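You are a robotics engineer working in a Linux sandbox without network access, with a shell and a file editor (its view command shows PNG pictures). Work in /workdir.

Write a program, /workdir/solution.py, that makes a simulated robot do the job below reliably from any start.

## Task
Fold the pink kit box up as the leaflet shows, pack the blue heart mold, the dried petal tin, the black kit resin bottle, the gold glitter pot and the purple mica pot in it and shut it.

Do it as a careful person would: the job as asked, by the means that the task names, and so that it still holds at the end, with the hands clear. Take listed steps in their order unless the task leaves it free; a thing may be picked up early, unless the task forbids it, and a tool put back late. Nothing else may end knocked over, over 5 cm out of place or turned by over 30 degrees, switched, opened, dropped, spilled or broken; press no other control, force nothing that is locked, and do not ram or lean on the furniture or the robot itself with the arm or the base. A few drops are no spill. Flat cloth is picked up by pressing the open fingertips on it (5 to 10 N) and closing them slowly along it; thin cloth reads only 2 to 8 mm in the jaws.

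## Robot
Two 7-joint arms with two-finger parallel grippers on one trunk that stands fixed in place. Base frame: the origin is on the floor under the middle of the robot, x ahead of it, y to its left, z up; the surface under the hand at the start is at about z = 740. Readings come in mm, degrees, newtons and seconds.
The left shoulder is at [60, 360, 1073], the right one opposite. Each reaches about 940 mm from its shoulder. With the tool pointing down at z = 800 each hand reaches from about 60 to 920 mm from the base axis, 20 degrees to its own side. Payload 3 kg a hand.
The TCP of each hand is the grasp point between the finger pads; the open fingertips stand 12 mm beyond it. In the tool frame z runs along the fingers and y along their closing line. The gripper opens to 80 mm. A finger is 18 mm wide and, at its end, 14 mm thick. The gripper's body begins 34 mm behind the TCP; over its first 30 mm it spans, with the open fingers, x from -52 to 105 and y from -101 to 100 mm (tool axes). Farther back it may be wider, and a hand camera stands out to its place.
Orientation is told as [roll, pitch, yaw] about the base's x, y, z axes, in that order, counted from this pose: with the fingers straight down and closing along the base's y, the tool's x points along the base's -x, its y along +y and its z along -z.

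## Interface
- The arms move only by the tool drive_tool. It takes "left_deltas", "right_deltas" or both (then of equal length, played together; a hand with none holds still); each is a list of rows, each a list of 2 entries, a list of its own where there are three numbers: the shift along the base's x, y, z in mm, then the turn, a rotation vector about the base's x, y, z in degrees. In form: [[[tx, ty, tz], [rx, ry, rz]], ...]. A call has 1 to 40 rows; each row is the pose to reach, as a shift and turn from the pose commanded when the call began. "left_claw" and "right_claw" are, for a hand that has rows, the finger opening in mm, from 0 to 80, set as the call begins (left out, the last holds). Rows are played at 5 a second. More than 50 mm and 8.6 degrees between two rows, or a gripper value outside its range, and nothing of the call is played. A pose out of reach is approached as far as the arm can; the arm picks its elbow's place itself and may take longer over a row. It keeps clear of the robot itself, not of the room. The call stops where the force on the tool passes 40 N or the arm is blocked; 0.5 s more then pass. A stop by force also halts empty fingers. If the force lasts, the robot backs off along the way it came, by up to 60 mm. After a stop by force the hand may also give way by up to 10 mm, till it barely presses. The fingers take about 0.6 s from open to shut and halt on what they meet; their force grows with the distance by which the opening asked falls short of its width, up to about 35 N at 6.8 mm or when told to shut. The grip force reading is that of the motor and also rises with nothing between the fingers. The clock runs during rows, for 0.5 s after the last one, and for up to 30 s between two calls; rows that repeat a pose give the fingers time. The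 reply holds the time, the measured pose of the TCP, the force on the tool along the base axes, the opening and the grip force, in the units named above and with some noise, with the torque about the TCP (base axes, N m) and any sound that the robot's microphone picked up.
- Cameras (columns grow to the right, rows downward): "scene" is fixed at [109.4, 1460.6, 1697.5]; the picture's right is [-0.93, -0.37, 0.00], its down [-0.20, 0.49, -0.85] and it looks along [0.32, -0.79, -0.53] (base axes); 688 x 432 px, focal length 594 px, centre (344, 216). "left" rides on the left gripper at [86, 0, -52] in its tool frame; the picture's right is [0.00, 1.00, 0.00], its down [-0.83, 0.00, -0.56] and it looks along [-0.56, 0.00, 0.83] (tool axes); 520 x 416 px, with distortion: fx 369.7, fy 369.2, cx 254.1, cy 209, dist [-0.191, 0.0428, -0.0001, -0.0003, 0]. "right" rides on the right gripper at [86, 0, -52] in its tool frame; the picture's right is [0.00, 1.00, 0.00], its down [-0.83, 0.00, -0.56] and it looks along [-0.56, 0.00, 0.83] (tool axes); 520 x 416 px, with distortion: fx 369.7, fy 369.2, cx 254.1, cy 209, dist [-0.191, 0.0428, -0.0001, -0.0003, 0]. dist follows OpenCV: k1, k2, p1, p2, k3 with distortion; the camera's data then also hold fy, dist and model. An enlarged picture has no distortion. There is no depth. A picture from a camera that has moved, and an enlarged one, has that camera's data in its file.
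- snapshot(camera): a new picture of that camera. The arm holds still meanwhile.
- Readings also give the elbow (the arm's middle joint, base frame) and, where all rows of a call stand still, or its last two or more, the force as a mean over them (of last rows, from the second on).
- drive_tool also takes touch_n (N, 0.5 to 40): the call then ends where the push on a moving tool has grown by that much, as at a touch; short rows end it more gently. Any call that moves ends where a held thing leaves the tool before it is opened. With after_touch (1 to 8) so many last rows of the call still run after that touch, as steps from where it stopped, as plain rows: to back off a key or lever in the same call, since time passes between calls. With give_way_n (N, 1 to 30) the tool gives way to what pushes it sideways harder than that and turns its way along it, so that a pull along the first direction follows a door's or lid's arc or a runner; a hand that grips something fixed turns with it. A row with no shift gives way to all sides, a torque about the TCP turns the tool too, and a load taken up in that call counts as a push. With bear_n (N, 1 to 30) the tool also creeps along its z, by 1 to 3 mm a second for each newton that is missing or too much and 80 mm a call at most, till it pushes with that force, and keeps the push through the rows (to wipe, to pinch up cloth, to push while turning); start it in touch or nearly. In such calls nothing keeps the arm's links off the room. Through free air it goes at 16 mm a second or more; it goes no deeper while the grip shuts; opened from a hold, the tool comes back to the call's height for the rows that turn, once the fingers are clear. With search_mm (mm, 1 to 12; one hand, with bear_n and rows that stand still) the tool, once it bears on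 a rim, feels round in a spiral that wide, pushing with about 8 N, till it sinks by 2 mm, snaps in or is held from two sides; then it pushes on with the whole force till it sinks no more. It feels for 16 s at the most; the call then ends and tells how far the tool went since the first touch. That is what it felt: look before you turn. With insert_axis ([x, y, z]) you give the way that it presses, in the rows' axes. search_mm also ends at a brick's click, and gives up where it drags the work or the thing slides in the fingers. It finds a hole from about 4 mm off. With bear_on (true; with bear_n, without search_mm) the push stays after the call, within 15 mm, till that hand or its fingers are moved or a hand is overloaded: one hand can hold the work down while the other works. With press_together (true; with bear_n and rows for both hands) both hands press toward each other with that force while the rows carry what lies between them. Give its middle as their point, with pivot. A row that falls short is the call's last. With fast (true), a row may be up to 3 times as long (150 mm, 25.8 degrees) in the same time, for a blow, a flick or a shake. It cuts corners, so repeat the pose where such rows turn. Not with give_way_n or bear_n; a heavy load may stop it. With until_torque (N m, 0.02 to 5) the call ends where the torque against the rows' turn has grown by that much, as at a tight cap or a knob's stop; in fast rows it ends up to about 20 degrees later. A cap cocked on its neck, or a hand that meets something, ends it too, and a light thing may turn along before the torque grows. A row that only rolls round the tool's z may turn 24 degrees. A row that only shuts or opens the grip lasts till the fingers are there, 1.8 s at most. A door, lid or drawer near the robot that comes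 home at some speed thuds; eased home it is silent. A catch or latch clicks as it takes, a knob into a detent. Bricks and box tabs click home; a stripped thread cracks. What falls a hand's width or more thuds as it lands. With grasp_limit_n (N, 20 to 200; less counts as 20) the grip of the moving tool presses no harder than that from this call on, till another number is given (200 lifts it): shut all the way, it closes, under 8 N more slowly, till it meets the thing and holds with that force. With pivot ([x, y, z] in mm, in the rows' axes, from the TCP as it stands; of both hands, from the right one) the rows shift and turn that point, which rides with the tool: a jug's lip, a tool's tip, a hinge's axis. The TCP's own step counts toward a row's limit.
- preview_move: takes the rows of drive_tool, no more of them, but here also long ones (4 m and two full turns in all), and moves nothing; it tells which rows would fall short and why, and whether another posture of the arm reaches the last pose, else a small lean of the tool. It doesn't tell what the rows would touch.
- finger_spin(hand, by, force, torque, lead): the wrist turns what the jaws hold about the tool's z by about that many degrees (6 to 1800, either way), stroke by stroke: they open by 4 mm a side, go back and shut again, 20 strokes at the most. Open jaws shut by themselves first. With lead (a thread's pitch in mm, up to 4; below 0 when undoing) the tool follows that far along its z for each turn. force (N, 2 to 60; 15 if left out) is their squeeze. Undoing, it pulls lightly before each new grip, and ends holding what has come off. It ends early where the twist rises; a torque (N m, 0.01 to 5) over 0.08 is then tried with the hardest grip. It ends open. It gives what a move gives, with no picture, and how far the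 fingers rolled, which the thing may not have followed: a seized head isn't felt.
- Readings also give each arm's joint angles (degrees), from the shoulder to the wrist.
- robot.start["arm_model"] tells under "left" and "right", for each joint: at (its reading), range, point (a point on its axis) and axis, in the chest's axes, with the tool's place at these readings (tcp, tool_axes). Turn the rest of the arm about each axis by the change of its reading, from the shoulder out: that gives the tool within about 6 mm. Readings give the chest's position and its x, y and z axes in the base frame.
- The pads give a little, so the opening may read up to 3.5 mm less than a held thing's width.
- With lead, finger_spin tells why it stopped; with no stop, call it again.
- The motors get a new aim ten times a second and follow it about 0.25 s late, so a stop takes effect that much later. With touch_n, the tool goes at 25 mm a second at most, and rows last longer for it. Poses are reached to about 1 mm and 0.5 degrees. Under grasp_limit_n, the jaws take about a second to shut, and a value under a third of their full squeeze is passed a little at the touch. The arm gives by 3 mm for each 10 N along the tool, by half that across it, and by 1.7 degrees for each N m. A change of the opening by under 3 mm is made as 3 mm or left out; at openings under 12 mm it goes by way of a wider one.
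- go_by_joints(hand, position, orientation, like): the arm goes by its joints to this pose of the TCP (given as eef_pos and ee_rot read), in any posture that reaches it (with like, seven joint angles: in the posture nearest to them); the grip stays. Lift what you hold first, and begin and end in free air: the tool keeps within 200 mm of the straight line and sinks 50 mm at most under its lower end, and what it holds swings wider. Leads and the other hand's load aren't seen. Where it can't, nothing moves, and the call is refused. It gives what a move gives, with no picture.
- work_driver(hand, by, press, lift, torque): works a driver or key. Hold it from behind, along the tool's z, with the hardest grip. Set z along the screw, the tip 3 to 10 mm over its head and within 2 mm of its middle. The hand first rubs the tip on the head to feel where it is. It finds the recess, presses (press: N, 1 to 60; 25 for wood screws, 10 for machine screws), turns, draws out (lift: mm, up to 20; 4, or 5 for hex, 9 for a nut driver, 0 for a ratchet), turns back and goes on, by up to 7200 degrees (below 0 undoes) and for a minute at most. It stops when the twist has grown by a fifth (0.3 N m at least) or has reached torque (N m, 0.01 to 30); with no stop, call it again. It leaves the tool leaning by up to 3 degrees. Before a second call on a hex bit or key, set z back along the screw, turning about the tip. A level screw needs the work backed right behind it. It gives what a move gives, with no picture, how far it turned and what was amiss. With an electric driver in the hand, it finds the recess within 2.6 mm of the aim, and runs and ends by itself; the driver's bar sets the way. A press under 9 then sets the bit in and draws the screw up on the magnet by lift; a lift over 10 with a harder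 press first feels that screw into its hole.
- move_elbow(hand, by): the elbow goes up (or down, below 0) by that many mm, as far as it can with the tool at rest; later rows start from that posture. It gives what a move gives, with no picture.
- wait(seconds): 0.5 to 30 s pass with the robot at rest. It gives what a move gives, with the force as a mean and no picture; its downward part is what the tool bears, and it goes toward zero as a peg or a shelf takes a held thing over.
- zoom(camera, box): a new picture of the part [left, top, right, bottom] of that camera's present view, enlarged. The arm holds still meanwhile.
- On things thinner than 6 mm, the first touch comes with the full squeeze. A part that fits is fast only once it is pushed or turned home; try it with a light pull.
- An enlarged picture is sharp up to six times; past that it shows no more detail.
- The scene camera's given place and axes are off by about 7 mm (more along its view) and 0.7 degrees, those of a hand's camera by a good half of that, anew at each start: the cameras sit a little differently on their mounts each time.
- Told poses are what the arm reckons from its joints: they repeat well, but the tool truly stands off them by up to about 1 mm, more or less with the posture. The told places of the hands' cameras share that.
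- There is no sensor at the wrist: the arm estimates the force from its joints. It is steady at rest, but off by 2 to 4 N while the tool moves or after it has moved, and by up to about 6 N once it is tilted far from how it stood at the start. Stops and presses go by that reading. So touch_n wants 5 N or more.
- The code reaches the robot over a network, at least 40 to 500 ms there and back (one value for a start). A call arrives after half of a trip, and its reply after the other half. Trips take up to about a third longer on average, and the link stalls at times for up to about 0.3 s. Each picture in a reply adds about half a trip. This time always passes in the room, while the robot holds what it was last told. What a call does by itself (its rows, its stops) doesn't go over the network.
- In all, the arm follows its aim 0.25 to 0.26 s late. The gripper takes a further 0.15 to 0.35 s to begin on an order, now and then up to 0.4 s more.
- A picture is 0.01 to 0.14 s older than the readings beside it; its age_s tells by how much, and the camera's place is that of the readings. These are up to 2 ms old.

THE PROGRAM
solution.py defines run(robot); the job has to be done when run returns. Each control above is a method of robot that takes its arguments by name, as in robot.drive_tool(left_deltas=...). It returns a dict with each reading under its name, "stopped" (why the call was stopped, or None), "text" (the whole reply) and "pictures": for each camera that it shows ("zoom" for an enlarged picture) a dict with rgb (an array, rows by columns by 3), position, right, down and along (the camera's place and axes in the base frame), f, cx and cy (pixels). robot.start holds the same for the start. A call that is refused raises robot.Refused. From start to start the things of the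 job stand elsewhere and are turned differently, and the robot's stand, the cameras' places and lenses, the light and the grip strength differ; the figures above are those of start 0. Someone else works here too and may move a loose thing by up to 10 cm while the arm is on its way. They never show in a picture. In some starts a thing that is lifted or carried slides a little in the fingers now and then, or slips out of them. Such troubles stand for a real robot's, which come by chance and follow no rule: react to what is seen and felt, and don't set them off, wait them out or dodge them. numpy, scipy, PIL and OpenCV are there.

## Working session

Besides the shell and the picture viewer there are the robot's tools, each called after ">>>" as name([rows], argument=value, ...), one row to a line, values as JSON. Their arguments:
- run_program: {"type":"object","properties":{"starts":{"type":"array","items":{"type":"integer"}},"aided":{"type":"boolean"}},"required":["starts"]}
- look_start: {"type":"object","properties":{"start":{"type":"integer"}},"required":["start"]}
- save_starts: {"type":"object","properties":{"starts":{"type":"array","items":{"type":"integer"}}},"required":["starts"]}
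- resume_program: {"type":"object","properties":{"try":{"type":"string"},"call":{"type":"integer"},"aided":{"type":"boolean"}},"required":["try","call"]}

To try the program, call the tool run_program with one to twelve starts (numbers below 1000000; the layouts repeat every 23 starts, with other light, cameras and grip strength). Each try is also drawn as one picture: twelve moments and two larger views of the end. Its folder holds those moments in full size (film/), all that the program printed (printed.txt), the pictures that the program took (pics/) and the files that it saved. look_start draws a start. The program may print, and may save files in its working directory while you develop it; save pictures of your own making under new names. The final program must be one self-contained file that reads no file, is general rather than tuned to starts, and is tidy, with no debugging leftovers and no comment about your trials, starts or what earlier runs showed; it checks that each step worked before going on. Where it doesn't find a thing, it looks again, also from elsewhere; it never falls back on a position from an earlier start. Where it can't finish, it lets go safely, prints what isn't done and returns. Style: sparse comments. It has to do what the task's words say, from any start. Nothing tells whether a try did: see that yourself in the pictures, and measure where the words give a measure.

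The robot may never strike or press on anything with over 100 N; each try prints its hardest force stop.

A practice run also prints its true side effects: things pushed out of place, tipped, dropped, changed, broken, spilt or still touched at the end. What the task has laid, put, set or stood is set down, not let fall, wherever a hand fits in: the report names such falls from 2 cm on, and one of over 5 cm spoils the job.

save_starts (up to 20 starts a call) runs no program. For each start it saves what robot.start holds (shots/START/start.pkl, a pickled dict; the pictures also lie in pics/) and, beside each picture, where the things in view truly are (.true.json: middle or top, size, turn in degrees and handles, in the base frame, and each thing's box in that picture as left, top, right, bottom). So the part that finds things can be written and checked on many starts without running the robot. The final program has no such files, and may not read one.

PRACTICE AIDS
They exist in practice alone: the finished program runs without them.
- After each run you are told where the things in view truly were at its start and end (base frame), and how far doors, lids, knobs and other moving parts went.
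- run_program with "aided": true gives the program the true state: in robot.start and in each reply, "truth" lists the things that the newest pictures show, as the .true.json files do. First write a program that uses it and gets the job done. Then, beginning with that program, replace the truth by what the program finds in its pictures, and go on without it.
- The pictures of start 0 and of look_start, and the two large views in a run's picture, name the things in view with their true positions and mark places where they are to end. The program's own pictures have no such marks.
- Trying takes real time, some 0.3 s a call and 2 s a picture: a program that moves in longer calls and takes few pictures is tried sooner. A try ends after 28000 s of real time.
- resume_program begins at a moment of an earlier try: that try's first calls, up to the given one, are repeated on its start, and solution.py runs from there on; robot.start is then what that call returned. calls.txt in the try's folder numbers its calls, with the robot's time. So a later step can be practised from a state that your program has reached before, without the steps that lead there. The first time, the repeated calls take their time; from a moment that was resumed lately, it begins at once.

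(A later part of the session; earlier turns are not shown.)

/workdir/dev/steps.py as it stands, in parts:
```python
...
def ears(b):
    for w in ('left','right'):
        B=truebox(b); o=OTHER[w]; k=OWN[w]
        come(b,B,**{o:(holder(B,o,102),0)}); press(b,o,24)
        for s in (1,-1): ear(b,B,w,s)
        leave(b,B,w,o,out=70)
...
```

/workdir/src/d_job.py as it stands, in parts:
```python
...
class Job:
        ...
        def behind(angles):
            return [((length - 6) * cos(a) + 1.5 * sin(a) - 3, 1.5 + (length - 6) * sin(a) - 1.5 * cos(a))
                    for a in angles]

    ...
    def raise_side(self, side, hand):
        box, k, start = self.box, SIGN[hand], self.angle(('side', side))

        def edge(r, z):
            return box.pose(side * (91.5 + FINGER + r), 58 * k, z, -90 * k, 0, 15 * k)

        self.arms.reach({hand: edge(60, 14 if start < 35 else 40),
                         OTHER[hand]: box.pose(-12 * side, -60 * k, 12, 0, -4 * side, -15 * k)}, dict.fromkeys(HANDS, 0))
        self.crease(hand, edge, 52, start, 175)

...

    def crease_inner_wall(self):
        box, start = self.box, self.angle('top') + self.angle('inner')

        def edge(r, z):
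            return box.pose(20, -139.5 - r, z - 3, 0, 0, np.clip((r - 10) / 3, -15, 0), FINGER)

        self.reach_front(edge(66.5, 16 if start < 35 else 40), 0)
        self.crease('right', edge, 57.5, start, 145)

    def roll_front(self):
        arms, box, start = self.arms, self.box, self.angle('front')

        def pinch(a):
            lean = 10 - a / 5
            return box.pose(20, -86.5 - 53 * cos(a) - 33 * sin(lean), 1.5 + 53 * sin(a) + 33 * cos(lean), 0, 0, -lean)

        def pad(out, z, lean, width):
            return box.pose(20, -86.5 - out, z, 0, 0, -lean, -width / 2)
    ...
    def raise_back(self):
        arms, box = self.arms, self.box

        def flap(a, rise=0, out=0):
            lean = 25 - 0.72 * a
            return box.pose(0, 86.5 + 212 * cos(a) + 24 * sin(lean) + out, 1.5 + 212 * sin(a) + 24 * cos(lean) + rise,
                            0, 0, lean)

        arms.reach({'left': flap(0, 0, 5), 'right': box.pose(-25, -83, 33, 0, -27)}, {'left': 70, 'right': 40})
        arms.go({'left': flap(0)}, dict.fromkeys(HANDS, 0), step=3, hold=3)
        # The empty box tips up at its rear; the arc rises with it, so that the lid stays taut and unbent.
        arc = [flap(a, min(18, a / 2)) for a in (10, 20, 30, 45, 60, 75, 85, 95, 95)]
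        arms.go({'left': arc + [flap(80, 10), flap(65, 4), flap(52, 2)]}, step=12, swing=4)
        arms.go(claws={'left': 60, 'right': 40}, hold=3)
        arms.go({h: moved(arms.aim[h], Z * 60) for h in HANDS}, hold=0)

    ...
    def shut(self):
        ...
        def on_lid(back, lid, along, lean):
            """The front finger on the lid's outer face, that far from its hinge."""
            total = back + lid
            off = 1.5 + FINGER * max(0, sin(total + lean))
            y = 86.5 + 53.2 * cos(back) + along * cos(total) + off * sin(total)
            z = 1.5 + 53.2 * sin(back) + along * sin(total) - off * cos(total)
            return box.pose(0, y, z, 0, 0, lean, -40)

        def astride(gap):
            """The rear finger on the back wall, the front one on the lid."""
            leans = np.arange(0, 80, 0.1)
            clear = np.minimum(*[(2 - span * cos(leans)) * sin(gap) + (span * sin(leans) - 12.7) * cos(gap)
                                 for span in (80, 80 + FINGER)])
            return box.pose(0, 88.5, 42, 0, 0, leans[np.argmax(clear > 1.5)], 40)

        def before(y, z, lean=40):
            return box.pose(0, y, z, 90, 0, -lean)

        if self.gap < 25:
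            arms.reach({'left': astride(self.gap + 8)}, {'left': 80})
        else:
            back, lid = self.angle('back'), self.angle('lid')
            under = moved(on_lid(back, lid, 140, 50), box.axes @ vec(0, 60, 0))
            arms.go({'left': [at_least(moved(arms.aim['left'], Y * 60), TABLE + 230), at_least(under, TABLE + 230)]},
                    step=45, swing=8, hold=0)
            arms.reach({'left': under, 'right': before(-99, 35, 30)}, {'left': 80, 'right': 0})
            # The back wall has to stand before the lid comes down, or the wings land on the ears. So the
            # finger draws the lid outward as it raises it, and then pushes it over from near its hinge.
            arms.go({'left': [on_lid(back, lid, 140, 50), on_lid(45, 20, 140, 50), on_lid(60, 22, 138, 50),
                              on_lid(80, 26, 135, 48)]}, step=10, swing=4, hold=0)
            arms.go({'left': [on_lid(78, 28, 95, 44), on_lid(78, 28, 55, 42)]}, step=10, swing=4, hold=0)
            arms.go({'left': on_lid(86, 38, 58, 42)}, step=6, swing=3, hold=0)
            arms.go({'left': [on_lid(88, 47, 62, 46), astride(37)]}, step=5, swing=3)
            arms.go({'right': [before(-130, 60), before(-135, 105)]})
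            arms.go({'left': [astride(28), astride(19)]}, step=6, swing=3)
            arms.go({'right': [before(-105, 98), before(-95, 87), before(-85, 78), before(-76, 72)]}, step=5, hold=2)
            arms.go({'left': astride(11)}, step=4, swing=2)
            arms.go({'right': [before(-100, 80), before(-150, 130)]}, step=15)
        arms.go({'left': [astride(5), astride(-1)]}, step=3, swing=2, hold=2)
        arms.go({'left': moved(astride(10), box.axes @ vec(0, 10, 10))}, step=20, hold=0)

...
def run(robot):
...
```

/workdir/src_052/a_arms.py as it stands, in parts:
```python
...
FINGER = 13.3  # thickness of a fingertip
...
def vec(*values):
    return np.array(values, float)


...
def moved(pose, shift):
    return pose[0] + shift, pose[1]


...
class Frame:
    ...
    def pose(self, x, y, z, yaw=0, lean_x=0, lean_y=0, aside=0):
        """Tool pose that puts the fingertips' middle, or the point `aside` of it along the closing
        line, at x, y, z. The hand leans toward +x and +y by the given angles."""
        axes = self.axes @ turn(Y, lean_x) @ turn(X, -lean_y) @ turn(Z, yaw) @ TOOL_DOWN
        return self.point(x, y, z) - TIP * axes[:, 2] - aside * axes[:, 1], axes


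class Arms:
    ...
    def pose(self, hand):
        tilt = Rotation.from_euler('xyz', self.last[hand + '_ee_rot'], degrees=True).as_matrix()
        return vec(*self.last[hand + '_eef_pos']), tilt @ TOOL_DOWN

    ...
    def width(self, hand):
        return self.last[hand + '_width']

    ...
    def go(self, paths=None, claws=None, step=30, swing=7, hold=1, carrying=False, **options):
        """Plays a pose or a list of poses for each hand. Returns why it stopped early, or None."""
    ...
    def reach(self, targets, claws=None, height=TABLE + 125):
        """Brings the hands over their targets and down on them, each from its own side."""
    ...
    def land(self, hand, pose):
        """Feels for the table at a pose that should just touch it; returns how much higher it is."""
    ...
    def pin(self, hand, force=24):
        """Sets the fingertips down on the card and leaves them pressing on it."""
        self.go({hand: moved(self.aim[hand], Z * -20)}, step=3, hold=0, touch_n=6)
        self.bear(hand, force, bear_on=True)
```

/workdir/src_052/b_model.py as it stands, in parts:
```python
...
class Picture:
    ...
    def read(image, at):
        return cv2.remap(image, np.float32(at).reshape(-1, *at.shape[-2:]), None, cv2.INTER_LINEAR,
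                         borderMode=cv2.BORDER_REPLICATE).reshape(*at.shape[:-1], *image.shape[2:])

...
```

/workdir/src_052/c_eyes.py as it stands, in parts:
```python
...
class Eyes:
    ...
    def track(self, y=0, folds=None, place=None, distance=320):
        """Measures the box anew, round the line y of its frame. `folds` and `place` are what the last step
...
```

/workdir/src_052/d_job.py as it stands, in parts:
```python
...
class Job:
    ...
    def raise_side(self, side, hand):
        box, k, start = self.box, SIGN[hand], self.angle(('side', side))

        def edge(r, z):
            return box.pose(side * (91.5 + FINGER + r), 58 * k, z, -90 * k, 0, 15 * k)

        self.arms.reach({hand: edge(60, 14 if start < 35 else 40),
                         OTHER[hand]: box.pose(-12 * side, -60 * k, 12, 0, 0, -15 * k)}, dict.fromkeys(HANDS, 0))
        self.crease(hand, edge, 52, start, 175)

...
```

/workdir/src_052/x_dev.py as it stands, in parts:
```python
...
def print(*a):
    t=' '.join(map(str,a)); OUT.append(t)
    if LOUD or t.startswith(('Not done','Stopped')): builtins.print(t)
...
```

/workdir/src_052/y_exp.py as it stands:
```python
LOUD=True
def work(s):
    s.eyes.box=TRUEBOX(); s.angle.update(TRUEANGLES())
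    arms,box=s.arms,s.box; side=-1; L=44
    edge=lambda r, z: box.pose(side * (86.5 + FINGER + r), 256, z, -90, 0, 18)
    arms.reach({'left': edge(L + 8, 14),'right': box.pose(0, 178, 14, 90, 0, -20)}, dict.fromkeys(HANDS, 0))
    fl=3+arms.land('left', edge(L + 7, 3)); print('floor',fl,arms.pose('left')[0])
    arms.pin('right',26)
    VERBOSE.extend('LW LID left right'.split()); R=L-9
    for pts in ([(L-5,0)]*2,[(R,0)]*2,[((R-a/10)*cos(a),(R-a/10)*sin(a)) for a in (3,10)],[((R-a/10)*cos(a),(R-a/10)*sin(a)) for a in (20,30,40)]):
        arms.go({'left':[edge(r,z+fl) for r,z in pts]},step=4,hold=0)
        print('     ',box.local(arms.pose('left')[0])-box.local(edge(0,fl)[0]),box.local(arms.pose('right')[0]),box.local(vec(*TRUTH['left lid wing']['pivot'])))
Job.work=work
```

>>> resume_program(try="052_start24", call=9, aided=false)

```text
start 24: the program ran to its end; ended at 55 s after 38 calls; force stops 1, the hardest at 40 N; side effects: none; picture: runs/056_start24/film.png
truly, at the start (base frame, mm): pink kit box middle [666.0, 219.0, 741.0], turned -22.0 degrees; blue heart mold middle [776.0, -189.0, 757.0], turned -96.0 degrees; pink kit box inside top [667.0, 221.0, 743.0], turned -22.0 degrees; dried petal tin middle [646.0, -187.0, 757.0], turned -88.0 degrees; black kit resin bottle middle [772.0, -104.0, 758.0], turned -87.0 degrees; gold glitter pot middle [682.0, -102.0, 759.0], turned -81.0 degrees; purple mica pot middle [597.0, -107.0, 759.0], turned -99.0 degrees; pink kit box left side middle [557.0, 264.0, 741.0], turned to 0.0 degrees (shut 90.0, open 0.0); pink kit box left front ear middle [514.0, 160.0, 741.0], turned to -0.0 degrees (shut 90.0, open 0.0); pink kit box front wall middle [623.0, 114.0, 741.0], turned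 to -0.0 degrees (shut 90.0, open 0.0); pink kit box left back ear middle [600.0, 368.0, 741.0], turned to 0.0 degrees (shut 90.0, open 0.0); pink kit box wall top middle [612.0, 87.0, 741.0], turned to -0.0 degrees (shut 90.0, open 0.0); pink kit box back wall middle [709.0, 324.0, 741.0], turned to -0.0 degrees (shut 90.0, open 0.0); pink kit box inner wall middle [601.0, 59.0, 741.0], turned to -0.0 degrees (shut 90.0, open 0.0); pink kit box right side middle [776.0, 174.0, 741.0], turned to 0.0 degrees (shut 90.0, open 0.0); kit goods board middle [687.0, -145.0, 744.0], turned -91.0 degrees
truly, at the end (base frame, mm): pink kit box middle [675.0, 214.0, 742.0], turned -24.0 degrees; blue heart mold middle [776.0, -189.0, 757.0], turned -96.0 degrees; pink kit box inside top [676.0, 216.0, 743.0], turned -24.0 degrees; dried petal tin middle [646.0, -187.0, 757.0], turned -88.0 degrees; black kit resin bottle middle [772.0, -104.0, 758.0], turned -87.0 degrees; gold glitter pot middle [682.0, -102.0, 759.0], turned -81.0 degrees; purple mica pot middle [597.0, -107.0, 759.0], turned -99.0 degrees; pink kit box inner wall middle [606.0, 56.0, 742.0], turned to -0.0 degrees (shut 90.0, open 0.0); pink kit box wall top middle [618.0, 83.0, 742.0], turned to -0.0 degrees (shut 90.0, open 0.0); pink kit box front wall middle [630.0, 111.0, 742.0], turned to 0.1 degrees (shut 90.0, open 0.0); pink kit box left lid wing middle [668.0, 463.0, 742.0], turned to 0.1 degrees (shut 90.0, open 0.0); pink kit box lid middle [765.0, 417.0, 741.0], turned to 0.0 degrees (shut 90.0, open 0.0); pink kit box back wall middle [721.0, 318.0, 742.0], turned to -0.0 degrees (shut 90.0, open 0.0); pink kit box left back ear middle [613.0, 365.0, 742.0], turned to -0.0 degrees (shut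 90.0, open 0.0); pink kit box left front ear middle [522.0, 159.0, 742.0], turned to 1.1 degrees (shut 90.0, open 0.0); pink kit box right front ear middle [738.0, 64.0, 743.0], turned to 1.1 degrees (shut 90.0, open 0.0)
truly, parts that move: pink kit box left side turns from 90 (shut) to 0 (open) degrees: 0 at the start, 0 to 1 on the way, 0.4 at the end; pink kit box left front ear turns from 90 (shut) to 0 (open) degrees: -0 at the start, -0 to 1.2 on the way, 1.1 at the end; pink kit box front wall turns from 90 (shut) to 0 (open) degrees: -0 at the start, -0 to 0.2 on the way, 0.1 at the end; pink kit box left back ear turns from 90 (shut) to 0 (open) degrees: 0 at the start, 0 to 0 on the way, -0 at the end; pink kit box wall top turns from 90 (shut) to 0 (open) degrees: -0 at the start, -0 to -0 on the way, -0 at the end; pink kit box back wall turns from 90 (shut) to 0 (open) degrees: -0 at the start, -0.3 to -0 on the way, -0 at the end; pink kit box inner wall turns from 90 (shut) to 0 (open) degrees: -0 at the start, -0 to -0 on the way, -0 at the end; pink kit box right side turns from 90 (shut) to 0 (open) degrees: 0 at the start, 0 to 1.3 on the way, 1.2 at the end
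2.5] 0.0 19.1
46 L [-8.3, 8.7, 2.4] R [-3.3, -2.6, 24.3] [-0.44, 0.33, -0.44] [656.2, 157.5, 755.8] [15.5, -0.2, -22.6] 0.0 18.9
44 L [-10.0, 9.8, 3.0] R [-1.1, -1.0, 23.7] [-0.53, 0.41, -0.42] [657.0, 157.0, 755.9] [15.6, -0.2, -22.7] 0.0 19.1
#28 t32  box 672,216,-23.1  q0.90 j3 6 10 cpu0
59 L [0.2, 2.0, 0.6] R [-6.8, -6.4, 24.4] [-0.26, 0.68, -0.08] [659.9, 154.4, 755.8] [15.2, 0.0, -23.3] 0.0 17.2
59 L [0.1, 2.3, 0.6] R [-6.6, -6.1, 24.2] [-0.25, 0.69, -0.1] [659.9, 154.4, 755.8] [15.2, -0.1, -23.3] 0.0 16.8
59 L [0.2, 2.3, 0.7] R [-6.5, -6.0, 24.2] [-0.27, 0.68, -0.09] [660.0, 154.5, 755.8] [15.2, -0.1, -23.3] 0.0 17.0
56 L [0.0, 2.4, -0.3] R [-6.9, -6.1, 24.7] [-0.27, 0.68, -0.1] [660.0, 154.5, 755.8] [15.2, -0.1, -23.3] 0.0 17.0
54 L [0.0, 2.2, -0.5] R [-6.4, -5.9, 24.4] [-0.27, 0.68, -0.09] [660.1, 154.5, 755.8] [15.2, -0.1, -23.3] 0.0 17.1
52 L [-0.2, 2.4, -0.9] R [-6.1, -5.6, 24.0] [-0.25, 0.67, -0.09] [660.1, 154.6, 755.9] [15.2, -0.1, -23.3] 0.0 17.2
50 L [-3.9, 4.8, -0.1] R [-5.5, -5.3, 23.6] [-0.24, 0.66, -0.09] [660.2, 154.6, 755.9] [15.2, -0.1, -23.3] 0.0 16.8
48 L [-6.1, 6.4, 1.0] R [-4.9, -5.0, 23.3] [-0.17, 0.56, -0.11] [660.5, 154.7, 755.9] [15.3, -0.1, -23.3] 0.0 17.2
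46 L [-8.5, 8.2, 1.7] R [-4.0, -4.4, 24.0] [-0.15, 0.51, -0.08] [660.9, 154.7, 755.9] [15.4, -0.2, -23.4] 0.0 16.8
   #43 !! _run:1254 stopped in row 1 (right hand): the force on the tool passed its limit at 40 N (the readings are from after the stop); the commanded pose is now the measured one
44 time_s: 50.7
left_eef_pos: [554.6, 334.0, 754.3]
left_ee_rot: [-0.6, -14.9, -112.6]
left_wrist_force: [1.4, 2.0, -0.7]
left_torque: [-0.23, 0.25, -0.08]
left_width: 0.0
left_gripper_force: 18.2
left_joint angles: [-15.7, 31.2, 15.4, 131.0, 12.3, 26.1, -126.0]
left_elbow: [288.9, 401.0, 1301.8]
right_eef_pos: [662.9, 156.4, 760.1]
right_ee_rot: [15.4, -0.3, -23.4]
right_wrist_force: [0.2, -0.5, 1.1]
right_torque: [-0.01, 0.17, -0.34]
right_width: 9.2
right_gripper_force: 1.1
right_joint angles: [37.5, 64.0, 3.4, 68.5, 6.8, 34.0, 56.8]
right_elbow: [311.0, -161.1, 1137.9]
left joints allow a turn about the tool's z of: [130.0, -280.0]
chest position: [-0.1, 0.0, 1073.0]
chest axes: [[1.0, 0.0, 0.0002], [0.0, 1.0, 0.0], [-0.0002, 0.0, 1.0]]
stops so far: 1, the hardest at 40 N
stopped in row 1 (right hand): the force on the tool passed its limit at 40 N (the readings are from after the stop); the commanded pose is now the measured one
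#47 t55  box 676,215,-23.6  q0.91 j3 8 10 cpu0
```

```bash
cd /workdir; cat > dev/ex1.txt <<'E'
arms=j.arms; import builtins; G=run.__globals__; G['LOUD']=False; res=[]
for name,x,yaw,lean,w,force in [('A',12,25,-15,0,25),('B',45,90,-20,0,25),('C',12,0,-15,20,25),('D',12,0,-15,0,18)]*3:
    box=j.box
    def edge(r,z,box=box): return box.pose(-(91.5+FINGER+r),58,z,-90,0,15)
    arms.reach({'left':edge(60,14),'right':box.pose(x,-60+w/2,12+w/8,yaw,0,lean)},{'left':0,'right':w})
    fl=3+arms.land('left',edge(59,3)); arms.pin('right',force); f0=arms.force('right')
    try:
        arms.go({'left':[edge(44.5,fl)]*4},step=4,hold=0); t=f"{arms.force('left')} {f0}>{arms.force('right')}"
        arms.go({'left':edge(58,fl+8)},step=8,hold=0)
    except Jam as x: t=f"STOP w{arms.width('right')}"
    e.track(0); builtins.print(name,t,(j.box.origin-box.origin)[:2],round(j.box.yaw,1))
E
python3 dev/seed.py "052_start24:9:$(cat dev/ex1.txt)"
```

```text
(no output)
```

>>> resume_program(try="052_start24", call=9, aided=false)

```text
start 24: the program ran to its end; ended at 218 s after 127 calls; force stops 6, the hardest at 40 N; side effects: none; picture: runs/057_start24/film.png
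truly, at the start (base frame, mm): pink kit box middle [666.0, 219.0, 741.0], turned -22.0 degrees; blue heart mold middle [776.0, -189.0, 757.0], turned -96.0 degrees; pink kit box inside top [667.0, 221.0, 743.0], turned -22.0 degrees; dried petal tin middle [646.0, -187.0, 757.0], turned -88.0 degrees; black kit resin bottle middle [772.0, -104.0, 758.0], turned -87.0 degrees; gold glitter pot middle [682.0, -102.0, 759.0], turned -81.0 degrees; purple mica pot middle [597.0, -107.0, 759.0], turned -99.0 degrees; pink kit box left side middle [557.0, 264.0, 741.0], turned to 0.0 degrees (shut 90.0, open 0.0); pink kit box left front ear middle [514.0, 160.0, 741.0], turned to -0.0 degrees (shut 90.0, open 0.0); pink kit box front wall middle [623.0, 114.0, 741.0], turned to -0.0 degrees (shut 90.0, open 0.0); pink kit box left back ear middle [600.0, 368.0, 741.0], turned to 0.0 degrees (shut 90.0, open 0.0); pink kit box wall top middle [612.0, 87.0, 741.0], turned to -0.0 degrees (shut 90.0, open 0.0); pink kit box back wall middle [709.0, 324.0, 741.0], turned to -0.0 degrees (shut 90.0, open 0.0); pink kit box inner wall middle [601.0, 59.0, 741.0], turned to -0.0 degrees (shut 90.0, open 0.0); pink kit box right side middle [776.0, 174.0, 741.0], turned to 0.0 degrees (shut 90.0, open 0.0); kit goods board middle [687.0, -145.0, 744.0], turned -91.0 degrees
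truly, at the end (base frame, mm): pink kit box middle [704.0, 218.0, 741.0], turned -29.0 degrees; blue heart mold middle [776.0, -189.0, 757.0], turned -96.0 degrees; pink kit box inside top [704.0, 220.0, 743.0], turned -29.0 degrees; dried petal tin middle [646.0, -187.0, 757.0], turned -88.0 degrees; black kit resin bottle middle [772.0, -104.0, 758.0], turned -87.0 degrees; gold glitter pot middle [682.0, -102.0, 759.0], turned -81.0 degrees; purple mica pot middle [597.0, -107.0, 759.0], turned -99.0 degrees; pink kit box inner wall middle [621.0, 67.0, 742.0], turned to -0.0 degrees (shut 90.0, open 0.0); pink kit box wall top middle [635.0, 93.0, 742.0], turned to -0.0 degrees (shut 90.0, open 0.0); pink kit box front wall middle [649.0, 119.0, 742.0], turned to 0.0 degrees (shut 90.0, open 0.0); pink kit box left lid wing middle [717.0, 467.0, 742.0], turned to 0.1 degrees (shut 90.0, open 0.0); pink kit box left back ear middle [654.0, 374.0, 742.0], turned to 0.0 degrees (shut 90.0, open 0.0); pink kit box lid middle [810.0, 412.0, 741.0], turned to -0.0 degrees (shut 90.0, open 0.0); pink kit box back wall middle [758.0, 318.0, 741.0], turned to -0.0 degrees (shut 90.0, open 0.0); pink kit box left front ear middle [546.0, 176.0, 742.0], turned to 0.0 degrees (shut 90.0, open 0.0); pink kit box right front ear middle [753.0, 63.0, 742.0], turned to 0.0 degrees (shut 90.0, open 0.0)
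truly, parts that move: pink kit box left side turns from 90 (shut) to 0 (open) degrees: 0 at the start, 0 to 1.4 on the way, 1.2 at the end; pink kit box left front ear turns from 90 (shut) to 0 (open) degrees: -0 at the start, -0 to -0 on the way, 0 at the end; pink kit box front wall turns from 90 (shut) to 0 (open) degrees: -0 at the start, -0 to 0.1 on the way, 0 at the end; pink kit box left back ear turns from 90 (shut) to 0 (open) degrees: 0 at the start, 0 to 0 on the way, 0 at the end; pink kit box wall top turns from 90 (shut) to 0 (open) degrees: -0 at the start, -0 to -0 on the way, -0 at the end; pink kit box back wall turns from 90 (shut) to 0 (open) degrees: -0 at the start, -0 to -0 on the way, -0 at the end; pink kit box inner wall turns from 90 (shut) to 0 (open) degrees: -0 at the start, -0 to -0 on the way, -0 at the end; pink kit box right side turns from 90 (shut) to 0 (open) degrees: 0 at the start, 0 to 0.1 on the way, 0 at the end
A [-7.4  9.3  0. ] [-8.9 -4.1 24.5]>[-5.9 -4.1 24.1] [ 2.1 -0.2] -22.8
B STOP w8.8 [4.7 1. ] -22.9
C [-6.7  9.6 -0.5] [-9.1 -3.2 23.6]>[-4.6 -2.9 23.3] [ 2.3 -0.4] -23.4
D STOP w0.0 [ 3.9 -0.5] -24.0
A [-7.5  8.8  0.3] [-8.  -3.4 25. ]>[-4.4 -2.6 23.4] [2.2 0.1] -24.8
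B [-8.6 11.6  1.5] [-11.   -5.7  25.5]>[-4.5 -5.5 23.7] [2.9 0.4] -25.3
C STOP w20.6 [ 3.7 -0.8] -25.9
D [-6.5 10.7  0.6] [-5.3 -3.7 17.1]>[-2.  -4.2 17.5] [ 3.  -0.5] -26.7
A STOP w9.4 [ 3.8 -0.3] -27.1
B [-8.5 10.3  3.5] [-11.3  -4.1  24.6]>[-6.9 -3.9 24.8] [2.7 0.7] -27.6
C [-7.2 12.4 -0.4] [-7.6 -4.9 24.9]>[-5.1 -5.3 23.6] [ 2.2 -0. ] -28.1
D STOP w9.6 [ 4.2 -0.3] -28.6
```

```bash
cd /workdir; cat > dev/ex1.txt <<'E'
arms=j.arms; import builtins; G=run.__globals__; G['LOUD']=False; res=[]
for name,shift,r in [('E',8,44.5),('F',12,44.5),('G',10,46.5)]*4:
    box=j.box
    def edge(r,z,box=box): return box.pose(-(91.5+FINGER+r),58,z,-90,0,15)
    arms.reach({'left':edge(60,14),'right':box.pose(12,-60,12,0,0,-15)},{'left':0,'right':0})
    fl=3+arms.land('left',edge(59,3)); f0=None
    try:
        arms.go({'right': moved(arms.aim['right'], Z * -20)}, step=3, hold=0, touch_n=6)
        a=arms.aim['right']; arms.go({'right':[a,a,a,moved(a,box.axes@vec(-shift,0,0))]},step=3,hold=4,bear_n=25,insert_axis=[0,0,-1],bear_on=True); f0=arms.force('right')
        arms.go({'left':[edge(r,fl)]*4},step=4,hold=0); t=f"{arms.force('left')} {f0}>{arms.force('right')}"
        arms.go({'left':edge(58,fl+8)},step=8,hold=0)
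    except Jam as x: t=f"STOP {f0}"
    e.track(0); builtins.print(name,t,(j.box.origin-box.origin)[:2],round(j.box.yaw,1))
E
python3 dev/seed.py "052_start24:9:$(cat dev/ex1.txt)"
```

```text
(no output)
```

>>> resume_program(try="052_start24", call=9, aided=false)

```text
start 24: the program ran to its end; ended at 238 s after 127 calls; force stops 3, the hardest at 40 N; side effects: none; picture: runs/058_start24/film.png
truly, at the start (base frame, mm): pink kit box middle [666.0, 219.0, 741.0], turned -22.0 degrees; blue heart mold middle [776.0, -189.0, 757.0], turned -96.0 degrees; pink kit box inside top [667.0, 221.0, 743.0], turned -22.0 degrees; dried petal tin middle [646.0, -187.0, 757.0], turned -88.0 degrees; black kit resin bottle middle [772.0, -104.0, 758.0], turned -87.0 degrees; gold glitter pot middle [682.0, -102.0, 759.0], turned -81.0 degrees; purple mica pot middle [597.0, -107.0, 759.0], turned -99.0 degrees; pink kit box left side middle [557.0, 264.0, 741.0], turned to 0.0 degrees (shut 90.0, open 0.0); pink kit box left front ear middle [514.0, 160.0, 741.0], turned to -0.0 degrees (shut 90.0, open 0.0); pink kit box front wall middle [623.0, 114.0, 741.0], turned to -0.0 degrees (shut 90.0, open 0.0); pink kit box left back ear middle [600.0, 368.0, 741.0], turned to 0.0 degrees (shut 90.0, open 0.0); pink kit box wall top middle [612.0, 87.0, 741.0], turned to -0.0 degrees (shut 90.0, open 0.0); pink kit box back wall middle [709.0, 324.0, 741.0], turned to -0.0 degrees (shut 90.0, open 0.0); pink kit box inner wall middle [601.0, 59.0, 741.0], turned to -0.0 degrees (shut 90.0, open 0.0); pink kit box right side middle [776.0, 174.0, 741.0], turned to 0.0 degrees (shut 90.0, open 0.0); kit goods board middle [687.0, -145.0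, 744.0], turned -91.0 degrees
truly, at the end (base frame, mm): pink kit box middle [637.0, 254.0, 741.0], turned -36.0 degrees; blue heart mold middle [776.0, -189.0, 757.0], turned -96.0 degrees; pink kit box inside top [638.0, 255.0, 743.0], turned -36.0 degrees; dried petal tin middle [646.0, -187.0, 757.0], turned -88.0 degrees; black kit resin bottle middle [772.0, -104.0, 758.0], turned -87.0 degrees; gold glitter pot middle [682.0, -102.0, 759.0], turned -81.0 degrees; purple mica pot middle [597.0, -107.0, 759.0], turned -99.0 degrees; pink kit box inner wall middle [536.0, 114.0, 742.0], turned to -0.0 degrees (shut 90.0, open 0.0); pink kit box wall top middle [553.0, 138.0, 742.0], turned to -0.0 degrees (shut 90.0, open 0.0); pink kit box front wall middle [571.0, 162.0, 742.0], turned to 0.1 degrees (shut 90.0, open 0.0); pink kit box left back ear middle [607.0, 414.0, 742.0], turned to 0.0 degrees (shut 90.0, open 0.0); pink kit box left lid wing middle [681.0, 499.0, 742.0], turned to 0.2 degrees (shut 90.0, open 0.0); pink kit box back wall middle [703.0, 346.0, 742.0], turned to 0.0 degrees (shut 90.0, open 0.0); pink kit box lid middle [766.0, 434.0, 742.0], turned to -0.0 degrees (shut 90.0, open 0.0); pink kit box right front ear middle [667.0, 94.0, 742.0], turned to 0.1 degrees (shut 90.0, open 0.0); pink kit box left front ear middle [475.0, 232.0, 742.0], turned to 0.5 degrees (shut 90.0, open 0.0)
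truly, parts that move: pink kit box left side turns from 90 (shut) to 0 (open) degrees: 0 at the start, 0 to 1 on the way, 0.9 at the end; pink kit box left front ear turns from 90 (shut) to 0 (open) degrees: -0 at the start, -0 to 0.5 on the way, 0.5 at the end; pink kit box front wall turns from 90 (shut) to 0 (open) degrees: -0 at the start, -0 to 0.2 on the way, 0.1 at the end; pink kit box left back ear turns from 90 (shut) to 0 (open) degrees: 0 at the start, 0 to 0.1 on the way, 0 at the end; pink kit box wall top turns from 90 (shut) to 0 (open) degrees: -0 at the start, -0 to -0 on the way, -0 at the end; pink kit box back wall turns from 90 (shut) to 0 (open) degrees: -0 at the start, -0 to -0 on the way, 0 at the end; pink kit box inner wall turns from 90 (shut) to 0 (open) degrees: -0 at the start, -0 to -0 on the way, -0 at the end; pink kit box right side turns from 90 (shut) to 0 (open) degrees: 0 at the start, 0 to 0.3 on the way, 0.3 at the end
E [-14.3  10.7   3.2] [ 3.5 -6.9 24.8]>[ 5.  -6.6 24.4] [-3.4  1.7] -23.1
F [-13.8  13.2   1.7] [ 3.2 -9.4 25.6]>[ 6.6 -8.  25.7] [-4.6  2.9] -25.0
G [-12.2  12.4   3.4] [ 5.  -8.1 24.4]>[ 5.1 -7.4 24.1] [-3.8  3. ] -26.0
E [-12.1  12.1   2.9] [  1.4 -11.   24.9]>[ 4.8 -7.9 24.6] [-2.3  2.3] -27.0
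F STOP [ 6.6 -6.6 24.2] [0.2 2.6] -28.4
G [-13.4  12.6   1.4] [ 5.5 -8.6 25.1]>[ 6.5 -8.5 25.4] [-2.9  2.9] -29.3
E [-13.1  14.6   3.6] [ 4.5 -6.9 24.3]>[ 5.2 -7.4 24.2] [-2.1  3.4] -30.4
F [-14.7  18.5   2.1] [ 3.2 -9.2 24.9]>[ 3.9 -9.3 24.8] [-4.6  3.1] -32.4
G STOP None [-0.7  3. ] -32.5
E [-10.2  15.5  -0.4] [ 3.9 -9.3 25.6]>[ 5.3 -8.3 24.7] [-1.7  3. ] -33.7
F [-12.5  18.8   1.5] [ 4.7 -9.4 24.5]>[  3.8 -10.   24. ] [-3.7  4.6] -35.6
G STOP None [0.2 2.6] -35.6
```

```bash
cd /workdir; python3 - <<'E'
p='/workdir/src/d_job.py'; s=open(p).read(); old=open('/workdir/src_052/d_job.py').read()
s=s.replace("box.pose(-12 * side, -60 * k, 12, 0, -4 * side, -15 * k)}","box.pose(-12 * side, -60 * k, 12, 0, 0, -15 * k)}")
a=s.index("    def crease_inner_wall"); b=s.index("    def roll_front")
s=s[:a]+old[old.index("    def crease_inner_wall"):old.index("    def roll_front")]+s[b:]
a=s.index("            # The back wall has to stand before"); b=s.index("            arms.go({'right': [before(-130, 60)")
s=s[:a]+'''            # The back wall has to stand before the lid comes down, or the wings land on the ears. So the
            # front finger raises the lid until the rear one can get behind the wall and push that up.
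            for p in [on_lid(back, lid, 140, 50), on_lid(45, 20, 140, 52), on_lid(60, 22, 136, 60), on_lid(68, 24, 130, 68)]: arms.go({'left': p}, step=10, swing=4, hold=0)
            arms.go({'left': [behind(148, 46, 70)]}, step=12, hold=0)
            for p in [behind(136, 48, 70), behind(124, 57, 70), behind(112, 62, 70), behind(100, 60, 68), behind(92, 52, 62), astride(52), astride(37)]: arms.go({'left': p}, step=6, swing=3, hold=0)
'''+s[b:]
s=s.replace('''        def astride(gap):''','''        def behind(y, z, lean):
            return box.pose(0, y, z, 0, 0, lean, 40)

        def astride(gap):''').replace("return box.pose(0, 88.5, 42, 0, 0, leans[np.argmax(clear > 1.5)], 40)","return behind(88.5, 42, leans[np.argmax(clear > 1.5)])")
s=s.replace("flap(a, min(18, a / 2))","flap(a, min(30, a / 1.6))").replace("[flap(80, 10), flap(65, 4), flap(52, 2)]","[flap(80, 14), flap(65, 5), flap(52, 2)]")
open(p,'w').write(s)
E
python3 dev/seed.py "052_start26:112:V('FW WT IW right'); j.arms.go({'right': j.box.pose(20, -88.5, 14, 0, 0, 0, -12)}, step=3, swing=3, hold=0); j.latch(); print(j.arms.clicks); e.track(0)" "052_start16:188:V('BW LID FL left'); j.raise_back(); e.track(60, {'back': 20, 'lid': 12, 'flap': 47}, distance=360)" "052_start16:269:V('BW LID RB LW left'); j.shut(); j.check_lid()"
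```

```text
(no output)
```

>>> resume_program(try="052_start26", call=112, aided=true)

```text
start 26: the program ran to its end; ended at 380 s after 25 calls; force stops 0; side effects: none; picture: runs/059_start26/film.png
truly, at the start (base frame, mm): pink kit box middle [605.0, 142.0, 741.0], turned 5.0 degrees; blue heart mold middle [798.0, -180.0, 757.0], turned -86.0 degrees; pink kit box inside top [605.0, 144.0, 743.0], turned 5.0 degrees; dried petal tin middle [670.0, -201.0, 757.0], turned -78.0 degrees; black kit resin bottle middle [779.0, -97.0, 758.0], turned -77.0 degrees; gold glitter pot middle [691.0, -112.0, 759.0], turned -71.0 degrees; purple mica pot middle [608.0, -132.0, 759.0], turned -89.0 degrees; pink kit box back wall middle [595.0, 255.0, 741.0], turned to -0.0 degrees (shut 90.0, open 0.0); pink kit box right side middle [723.0, 153.0, 741.0], turned to 0.0 degrees (shut 90.0, open 0.0); pink kit box right back ear middle [712.0, 265.0, 741.0], turned to 0.0 degrees (shut 90.0, open 0.0); pink kit box left side middle [487.0, 131.0, 741.0], turned to -0.0 degrees (shut 90.0, open 0.0); pink kit box left back ear middle [477.0, 243.0, 741.0], turned to 0.0 degrees (shut 90.0, open 0.0); pink kit box front wall middle [616.0, 30.0, 741.0], turned to -0.0 degrees (shut 90.0, open 0.0); pink kit box lid middle [585.0, 363.0, 741.0], turned to 0.0 degrees (shut 90.0, open 0.0); pink kit box wall top middle [619.0, 0.0, 741.0], turned to -0.0 degrees (shut 90.0, open 0.0); pink kit box right front ear middle [733.0, 41.0, 741.0], turned to -0.0 degrees (shut 90.0, open 0.0)
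truly, at the end (base frame, mm): pink kit box middle [595.0, 198.0, 741.0], turned -3.0 degrees; blue heart mold middle [798.0, -180.0, 757.0], turned -86.0 degrees; pink kit box inside top [595.0, 199.0, 743.0], turned -3.0 degrees; dried petal tin middle [670.0, -201.0, 757.0], turned -78.0 degrees; black kit resin bottle middle [779.0, -97.0, 758.0], turned -77.0 degrees; gold glitter pot middle [691.0, -112.0, 759.0], turned -71.0 degrees; purple mica pot middle [608.0, -132.0, 759.0], turned -89.0 degrees; pink kit box inner wall middle [590.0, 102.0, 799.0], turned to 74.2 degrees (shut 90.0, open 0.0); pink kit box wall top middle [589.0, 78.0, 787.0], turned to 33.1 degrees (shut 90.0, open 0.0); pink kit box left front ear middle [528.0, 116.0, 769.0], turned to 86.0 degrees (shut 90.0, open 0.0); pink kit box front wall middle [590.0, 95.0, 762.0], turned to 51.6 degrees (shut 90.0, open 0.0); pink kit box lid middle [607.0, 419.0, 741.0], turned to -0.0 degrees (shut 90.0, open 0.0); pink kit box left side middle [503.0, 203.0, 768.0], turned to 88.3 degrees (shut 90.0, open 0.0); pink kit box right back ear middle [663.0, 282.0, 769.0], turned to 81.4 degrees (shut 90.0, open 0.0); pink kit box right front ear middle [654.0, 109.0, 769.0], turned to 86.0 degrees (shut 90.0, open 0.0); pink kit box right lid wing middle [715.0, 416.0, 742.0], turned to 0.2 degrees (shut 90.0, open 0.0)
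truly, parts that move: pink kit box back wall turns from 90 (shut) to 0 (open) degrees: -0 at the start, -1 to 1.8 on the way, 1.8 at the end; pink kit box right side turns from 90 (shut) to 0 (open) degrees: 0 at the start, 0 to 88.4 on the way, 88.4 at the end; pink kit box right back ear turns from 90 (shut) to 0 (open) degrees: 0 at the start, 0 to 82.2 on the way, 81.4 at the end; pink kit box left side turns from 90 (shut) to 0 (open) degrees: -0 at the start, -0 to 88.3 on the way, 88.3 at the end; pink kit box left back ear turns from 90 (shut) to 0 (open) degrees: 0 at the start, 0 to 82.6 on the way, 81.8 at the end; pink kit box front wall turns from 90 (shut) to 0 (open) degrees: -0 at the start, -0.2 to 90.6 on the way, 51.6 at the end; pink kit box lid turns from 90 (shut) to 0 (open) degrees: 0 at the start, 0 to 1.9 on the way, -0 at the end; pink kit box wall top turns from 90 (shut) to 0 (open) degrees: -0 at the start, -0 to 60.2 on the way, 33.1 at the end
 #113 _run:1263 FW=90 WT=33 IW=124 rF[-2, -3, 7] w24.9 g3 [596.0, 224.0] -3.0 
 #114 _run:1263 FW=91 WT=48 IW=125 rF[-1, -2, 5] w12.5 g28 [597.0, 226.0] -3.0 
 #115 _run:1263 FW=90 WT=60 IW=120 rF[-1, 1, 2] w9.0 g28 [597.0, 229.0] -4.0 
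 #116 _run:1263 FW=90 WT=60 IW=120 rF[-3, 1, 9] w9.0 g28 [597.0, 229.0] -4.0 
 #117 latch:887 FW=90 WT=55 IW=117 rF[-1, 0, 0] w15.4 g1 [597.0, 226.0] -4.0 
 #118 _run:1263 FW=90 WT=58 IW=121 rF[-1, -1, -1] w8.7 g33 [596.0, 230.0] -3.0 
 #119 _run:1263 FW=90 WT=60 IW=120 rF[-1, 1, 5] w9.0 g33 [596.0, 229.0] -3.0 
 #120 latch:887 FW=90 WT=52 IW=119 rF[-1, -1, 0] w15.4 g2 [596.0, 226.0] -3.0 
 #121 _run:1263 FW=90 WT=58 IW=122 rF[0, 0, 0] w8.7 g32 [595.0, 229.0] -3.0 1
 #122 _run:1263 FW=90 WT=60 IW=120 rF[-2, 1, 10] w9.0 g32 [596.0, 229.0] -3.0 
 #123 latch:887 FW=90 WT=53 IW=119 rF[-2, 0, 2] w15.4 g3 [597.0, 227.0] -3.0 
 #124 _run:1263 FW=90 WT=58 IW=121 rF[-2, 1, -2] w8.7 g33 [596.0, 230.0] -3.0 
 #125 _run:1263 FW=90 WT=60 IW=120 rF[-4, 2, 12] w9.0 g33 [597.0, 229.0] -3.0 
 #126 latch:887 FW=90 WT=55 IW=117 rF[-2, 1, 0] w15.4 g1 [596.0, 227.0] -3.0 
 #127 _run:1263 FW=90 WT=59 IW=121 rF[0, -1, 1] w8.7 g33 [596.0, 229.0] -3.0 
 #128 _run:1263 FW=90 WT=60 IW=119 rF[-6, -3, 18] w9.0 g33 [597.0, 230.0] -3.0 
 #129 latch:887 FW=90 WT=56 IW=117 rF[0, 0, 3] w15.1 g2 [597.0, 228.0] -3.0 
 #130 _run:1263 FW=90 WT=59 IW=121 rF[-1, -1, 2] w8.7 g33 [597.0, 230.0] -4.0 1
 #131 _run:1263 FW=90 WT=60 IW=119 rF[-4, -1, 16] w9.0 g33 [597.0, 229.0] -3.0 
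 #132 latch:887 FW=90 WT=53 IW=119 rF[-1, 2, 2] w15.4 g2 [597.0, 227.0] -3.0 
 #133 latch:890 FW=89 WT=50 IW=109 rF[-1, 2, 3] w36.5 g0 [597.0, 227.0] -3.0 
0
 #134 withdraw:192 FW=87 WT=41 IW=102 rF[-2, 1, -1] w35.7 g1 [595.0, 207.0] -3.0 15
 #135 track:648 FW=52 WT=33 IW=74 rF[0, -1, -1] w80.0 g0 [595.0, 198.0] -3.0 
#137 t378  FW=52 WT=81(true 33) IW=21(true 74) box 597,198,-2.3 err 1.5,0.3,0.7 q0.81 j3 4 19 cpu3
```

>>> resume_program(try="052_start16", call=188, aided=true)

```text
start 16: the program ran to its end; ended at 525 s after 10 calls; force stops 0; side effects: none; picture: runs/060_start16/film.png
truly, at the start (base frame, mm): pink kit box middle [609.0, 185.0, 741.0], turned 7.0 degrees; blue heart mold middle [736.0, -196.0, 757.0], turned -101.0 degrees; pink kit box inside top [609.0, 187.0, 743.0], turned 7.0 degrees; dried petal tin middle [607.0, -182.0, 757.0], turned -93.0 degrees; black kit resin bottle middle [740.0, -111.0, 758.0], turned -92.0 degrees; gold glitter pot middle [651.0, -101.0, 759.0], turned -86.0 degrees; purple mica pot middle [566.0, -98.0, 759.0], turned -104.0 degrees; pink kit box left side middle [491.0, 172.0, 741.0], turned to -0.0 degrees (shut 90.0, open 0.0); pink kit box left back ear middle [479.0, 283.0, 741.0], turned to 0.0 degrees (shut 90.0, open 0.0); pink kit box back wall middle [596.0, 298.0, 741.0], turned to -0.0 degrees (shut 90.0, open 0.0); kit goods board middle [651.0, -144.0, 744.0], turned -96.0 degrees; pink kit box left front ear middle [505.0, 60.0, 741.0], turned to -0.0 degrees (shut 90.0, open 0.0); pink kit box front wall middle [622.0, 73.0, 741.0], turned to -0.0 degrees (shut 90.0, open 0.0); pink kit box wall top middle [625.0, 43.0, 741.0], turned to -0.0 degrees (shut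 90.0, open 0.0); pink kit box right side middle [726.0, 199.0, 741.0], turned to 0.0 degrees (shut 90.0, open 0.0); pink kit box left lid wing middle [476.0, 396.0, 741.0], turned to 0.0 degrees (shut 90.0, open 0.0)
truly, at the end (base frame, mm): pink kit box middle [607.0, 86.0, 741.0], turned -8.0 degrees; blue heart mold middle [736.0, -196.0, 757.0], turned -101.0 degrees; pink kit box inside top [608.0, 88.0, 743.0], turned -8.0 degrees; dried petal tin middle [607.0, -182.0, 757.0], turned -93.0 degrees; black kit resin bottle middle [740.0, -111.0, 758.0], turned -92.0 degrees; gold glitter pot middle [651.0, -101.0, 759.0], turned -86.0 degrees; purple mica pot middle [566.0, -98.0, 759.0], turned -104.0 degrees; pink kit box lid flap middle [646.0, 362.0, 869.0], turned to 47.2 degrees (shut 90.0, open 0.0); pink kit box lid middle [635.0, 289.0, 805.0], turned to 8.4 degrees (shut 90.0, open 0.0); pink kit box left lid wing middle [550.0, 293.0, 824.0], turned to 94.8 degrees (shut 90.0, open 0.0); pink kit box right lid wing middle [718.0, 270.0, 824.0], turned to 96.4 degrees (shut 90.0, open 0.0); pink kit box wall top middle [596.0, 4.0, 795.0], turned to 85.1 degrees (shut 90.0, open 0.0); pink kit box left front ear middle [534.0, 12.0, 768.0], turned to 89.6 degrees (shut 90.0, open 0.0); pink kit box inner wall middle [596.0, 8.0, 769.0], turned to 94.1 degrees (shut 90.0, open 0.0); pink kit box front wall middle [595.0, 0.0, 768.0], turned to 89.5 degrees (shut 90.0, open 0.0); pink kit box left side middle [516.0, 99.0, 768.0], turned to 89.3 degrees (shut 90.0, open 0.0)
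truly, parts that move: pink kit box left side turns from 90 (shut) to 0 (open) degrees: -0 at the start, -0 to 90 on the way, 89.3 at the end; pink kit box left back ear turns from 90 (shut) to 0 (open) degrees: 0 at the start, 0 to 83.2 on the way, 83.2 at the end; pink kit box back wall turns from 90 (shut) to 0 (open) degrees: -0 at the start, -0 to -0 on the way, -0 at the end; pink kit box left front ear turns from 90 (shut) to 0 (open) degrees: -0 at the start, -0 to 90 on the way, 89.6 at the end; pink kit box front wall turns from 90 (shut) to 0 (open) degrees: -0 at the start, -0 to 90.5 on the way, 89.5 at the end; pink kit box wall top turns from 90 (shut) to 0 (open) degrees: -0 at the start, -0 to 85.1 on the way, 85.1 at the end; pink kit box right side turns from 90 (shut) to 0 (open) degrees: 0 at the start, 0 to 89 on the way, 89 at the end; pink kit box left lid wing turns from 90 (shut) to 0 (open) degrees: 0 at the start, 0 to 94.9 on the way, 94.8 at the end
 #189 raise_back:922 LID=0 FL=56 lF[-1, 1, 1] w70.0 g0 [607.0, 86.0] -8.0 
 #190 _run:1263 LID=1 FL=65 lF[-1, 3, -1] w2.8 g22 [608.0, 85.0] -8.0 
 #191 _run:1263 LID=20 FL=33 lF[2, 0, -2] w2.8 g22 [608.0, 91.0] -8.0 8
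 #192 _run:1263 LID=14 FL=46 lF[0, 1, -1] w2.8 g22 [607.0, 86.0] -8.0 
 #193 _run:1263 LID=8 FL=47 lF[1, 1, 0] w59.6 g0 [607.0, 86.0] -8.0 
 #194 _run:1263 FL=47 lF[0, 0, 1] w59.6 g0 [607.0, 86.0] -8.0 
 #195 withdraw:192 FL=47 lF[2, -2, 1] w59.6 g0 [607.0, 86.0] -8.0 
 #196 track:648 LID=8 FL=47 lF[0, 0, 0] w79.6 g0 [607.0, 86.0] -8.0 
#198 t524  BW=25 LID=6 FL=47 box 608,88,-7.8 err -0.0,1.3,0.2 q0.92 j3 -13 2 cpu4
```

>>> resume_program(try="052_start16", call=269, aided=true)

```text
start 16: the program ran to its end; ended at 707 s after 13 calls; force stops 1, the hardest at 46 N; side effects: kit box front is still touched; kit box lid is still touched; picture: runs/061_start16/film.png
truly, at the start (base frame, mm): pink kit box middle [609.0, 185.0, 741.0], turned 7.0 degrees; blue heart mold middle [736.0, -196.0, 757.0], turned -101.0 degrees; pink kit box inside top [609.0, 187.0, 743.0], turned 7.0 degrees; dried petal tin middle [607.0, -182.0, 757.0], turned -93.0 degrees; black kit resin bottle middle [740.0, -111.0, 758.0], turned -92.0 degrees; gold glitter pot middle [651.0, -101.0, 759.0], turned -86.0 degrees; purple mica pot middle [566.0, -98.0, 759.0], turned -104.0 degrees; pink kit box left side middle [491.0, 172.0, 741.0], turned to -0.0 degrees (shut 90.0, open 0.0); pink kit box left back ear middle [479.0, 283.0, 741.0], turned to 0.0 degrees (shut 90.0, open 0.0); pink kit box back wall middle [596.0, 298.0, 741.0], turned to -0.0 degrees (shut 90.0, open 0.0); kit goods board middle [651.0, -144.0, 744.0], turned -96.0 degrees; pink kit box left front ear middle [505.0, 60.0, 741.0], turned to -0.0 degrees (shut 90.0, open 0.0); pink kit box front wall middle [622.0, 73.0, 741.0], turned to -0.0 degrees (shut 90.0, open 0.0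); pink kit box wall top middle [625.0, 43.0, 741.0], turned to -0.0 degrees (shut 90.0, open 0.0); pink kit box right side middle [726.0, 199.0, 741.0], turned to 0.0 degrees (shut 90.0, open 0.0); pink kit box left lid wing middle [476.0, 396.0, 741.0], turned to 0.0 degrees (shut 90.0, open 0.0)
truly, at the end (base frame, mm): pink kit box middle [608.0, 80.0, 741.0], turned -8.0 degrees; pink kit box inside top [608.0, 82.0, 743.0], turned -8.0 degrees; dried petal tin middle [640.0, 44.0, 752.0], turned -7.0 degrees; black kit resin bottle middle [568.0, 118.0, 753.0], turned -8.0 degrees; gold glitter pot middle [649.0, 101.0, 754.0], turned -7.0 degrees; purple mica pot middle [613.0, 128.0, 754.0], turned -111.0 degrees; pink kit box wall top middle [596.0, -2.0, 795.0], turned to 84.5 degrees (shut 90.0, open 0.0); pink kit box front wall middle [595.0, -6.0, 768.0], turned to 90.0 degrees (shut 90.0, open 0.0); pink kit box lid middle [619.0, 157.0, 857.0], turned to 63.6 degrees (shut 90.0, open 0.0); pink kit box inner wall middle [596.0, 2.0, 769.0], turned to 94.7 degrees (shut 90.0, open 0.0); pink kit box right front ear middle [658.0, -11.0, 769.0], turned to 90.2 degrees (shut 90.0, open 0.0); pink kit box left front ear middle [534.0, 7.0, 769.0], turned to 90.0 degrees (shut 90.0, open 0.0); pink kit box back wall middle [622.0, 181.0, 763.0], turned to 55.1 degrees (shut 90.0, open 0.0); pink kit box right lid wing middle [700.0, 126.0, 850.0], turned to 96.3 degrees (shut 90.0, open 0.0); pink kit box left lid wing middle [532.0, 150.0, 850.0], turned to 94.8 degrees (shut 90.0, open 0.0); pink kit box right back ear middle [682.0, 152.0, 769.0], turned to 92.8 degrees (shut 90.0, open 0.0)
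truly, parts that move: pink kit box left side turns from 90 (shut) to 0 (open) degrees: -0 at the start, -0 to 90 on the way, 89.3 at the end; pink kit box left back ear turns from 90 (shut) to 0 (open) degrees: 0 at the start, 0 to 83 on the way, 83 at the end; pink kit box back wall turns from 90 (shut) to 0 (open) degrees: -0 at the start, -0 to 55.1 on the way, 55.1 at the end; pink kit box left front ear turns from 90 (shut) to 0 (open) degrees: -0 at the start, -0 to 90.7 on the way, 90 at the end; pink kit box front wall turns from 90 (shut) to 0 (open) degrees: -0 at the start, -0 to 90.5 on the way, 90 at the end; pink kit box wall top turns from 90 (shut) to 0 (open) degrees: -0 at the start, -0 to 84.5 on the way, 84.5 at the end; pink kit box right side turns from 90 (shut) to 0 (open) degrees: 0 at the start, 0 to 89 on the way, 89 at the end; pink kit box left lid wing turns from 90 (shut) to 0 (open) degrees: 0 at the start, 0 to 94.9 on the way, 94.8 at the end
 #270 _run:1263 LID=24 LW=95 lF[0, -1, 0] w79.6 g0 [606.0, 87.0] -8.0 
 #271 shut:1048  lF[1, 1, -1] w79.6 g0 [606.0, 87.0] -8.0 
 #272 _run:1263 LID=29 LW=95 lF[0, 3, 0] w79.4 g0 [606.0, 85.0] -8.0 
 #273 _run:1263 LID=46 LW=95 lF[1, 0, 0] w79.6 g0 [606.0, 85.0] -8.0 
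 #274 _run:1263 LID=59 LW=95 lF[0, 0, -2] w79.4 g0 [606.0, 86.0] -8.0 2
 #275 _run:1263 LID=62 LW=95 lF[0, 0, -2] w79.4 g0 [606.0, 85.0] -8.0 
 #276 _run:1263 BW=31 LID=67 LW=95 lF[0, 3, 0] w79.7 g0 [606.0, 85.0] -8.0 
 #277 _run:1263 BW=35 LID=68 LW=95 lF[1, 1, -3] w79.4 g0 [606.0, 85.0] -8.0 
 #278 _run:1263 BW=41 LID=66 LW=95 lF[1, 2, -2] w79.4 g0 [607.0, 85.0] -8.0 
 #279 _run:1263 BW=49 LID=61 LW=95 lF[0, 4, -2] w79.6 g0 [607.0, 85.0] -8.0 
 #280 _run:1263 BW=54 LID=64 LW=95 lF[1, 9, 8] w78.2 g0 [607.0, 83.0] -8.0 
 #281 _run:1263 BW=55 LID=64 LW=95 lF[-2, 17, 22] w78.0 g0 [607.0, 81.0] -8.0 
 #282 _run:1263 BW=55 LID=64 LW=95 lF[3, 2, 2] w79.9 g1 [608.0, 80.0] -8.0 
   #282 !! shut:1053<_run:1263 stopped in row 3 (left hand): the force on the tool passed its limit at 46 N (the readings are from after the stop); the commanded pose is now the measured one
FAILED stopped in row 3 (left hand): the force on the tool passed its limit at 46 N (the readings are from after the stop); the commanded pose is now the measured one
```

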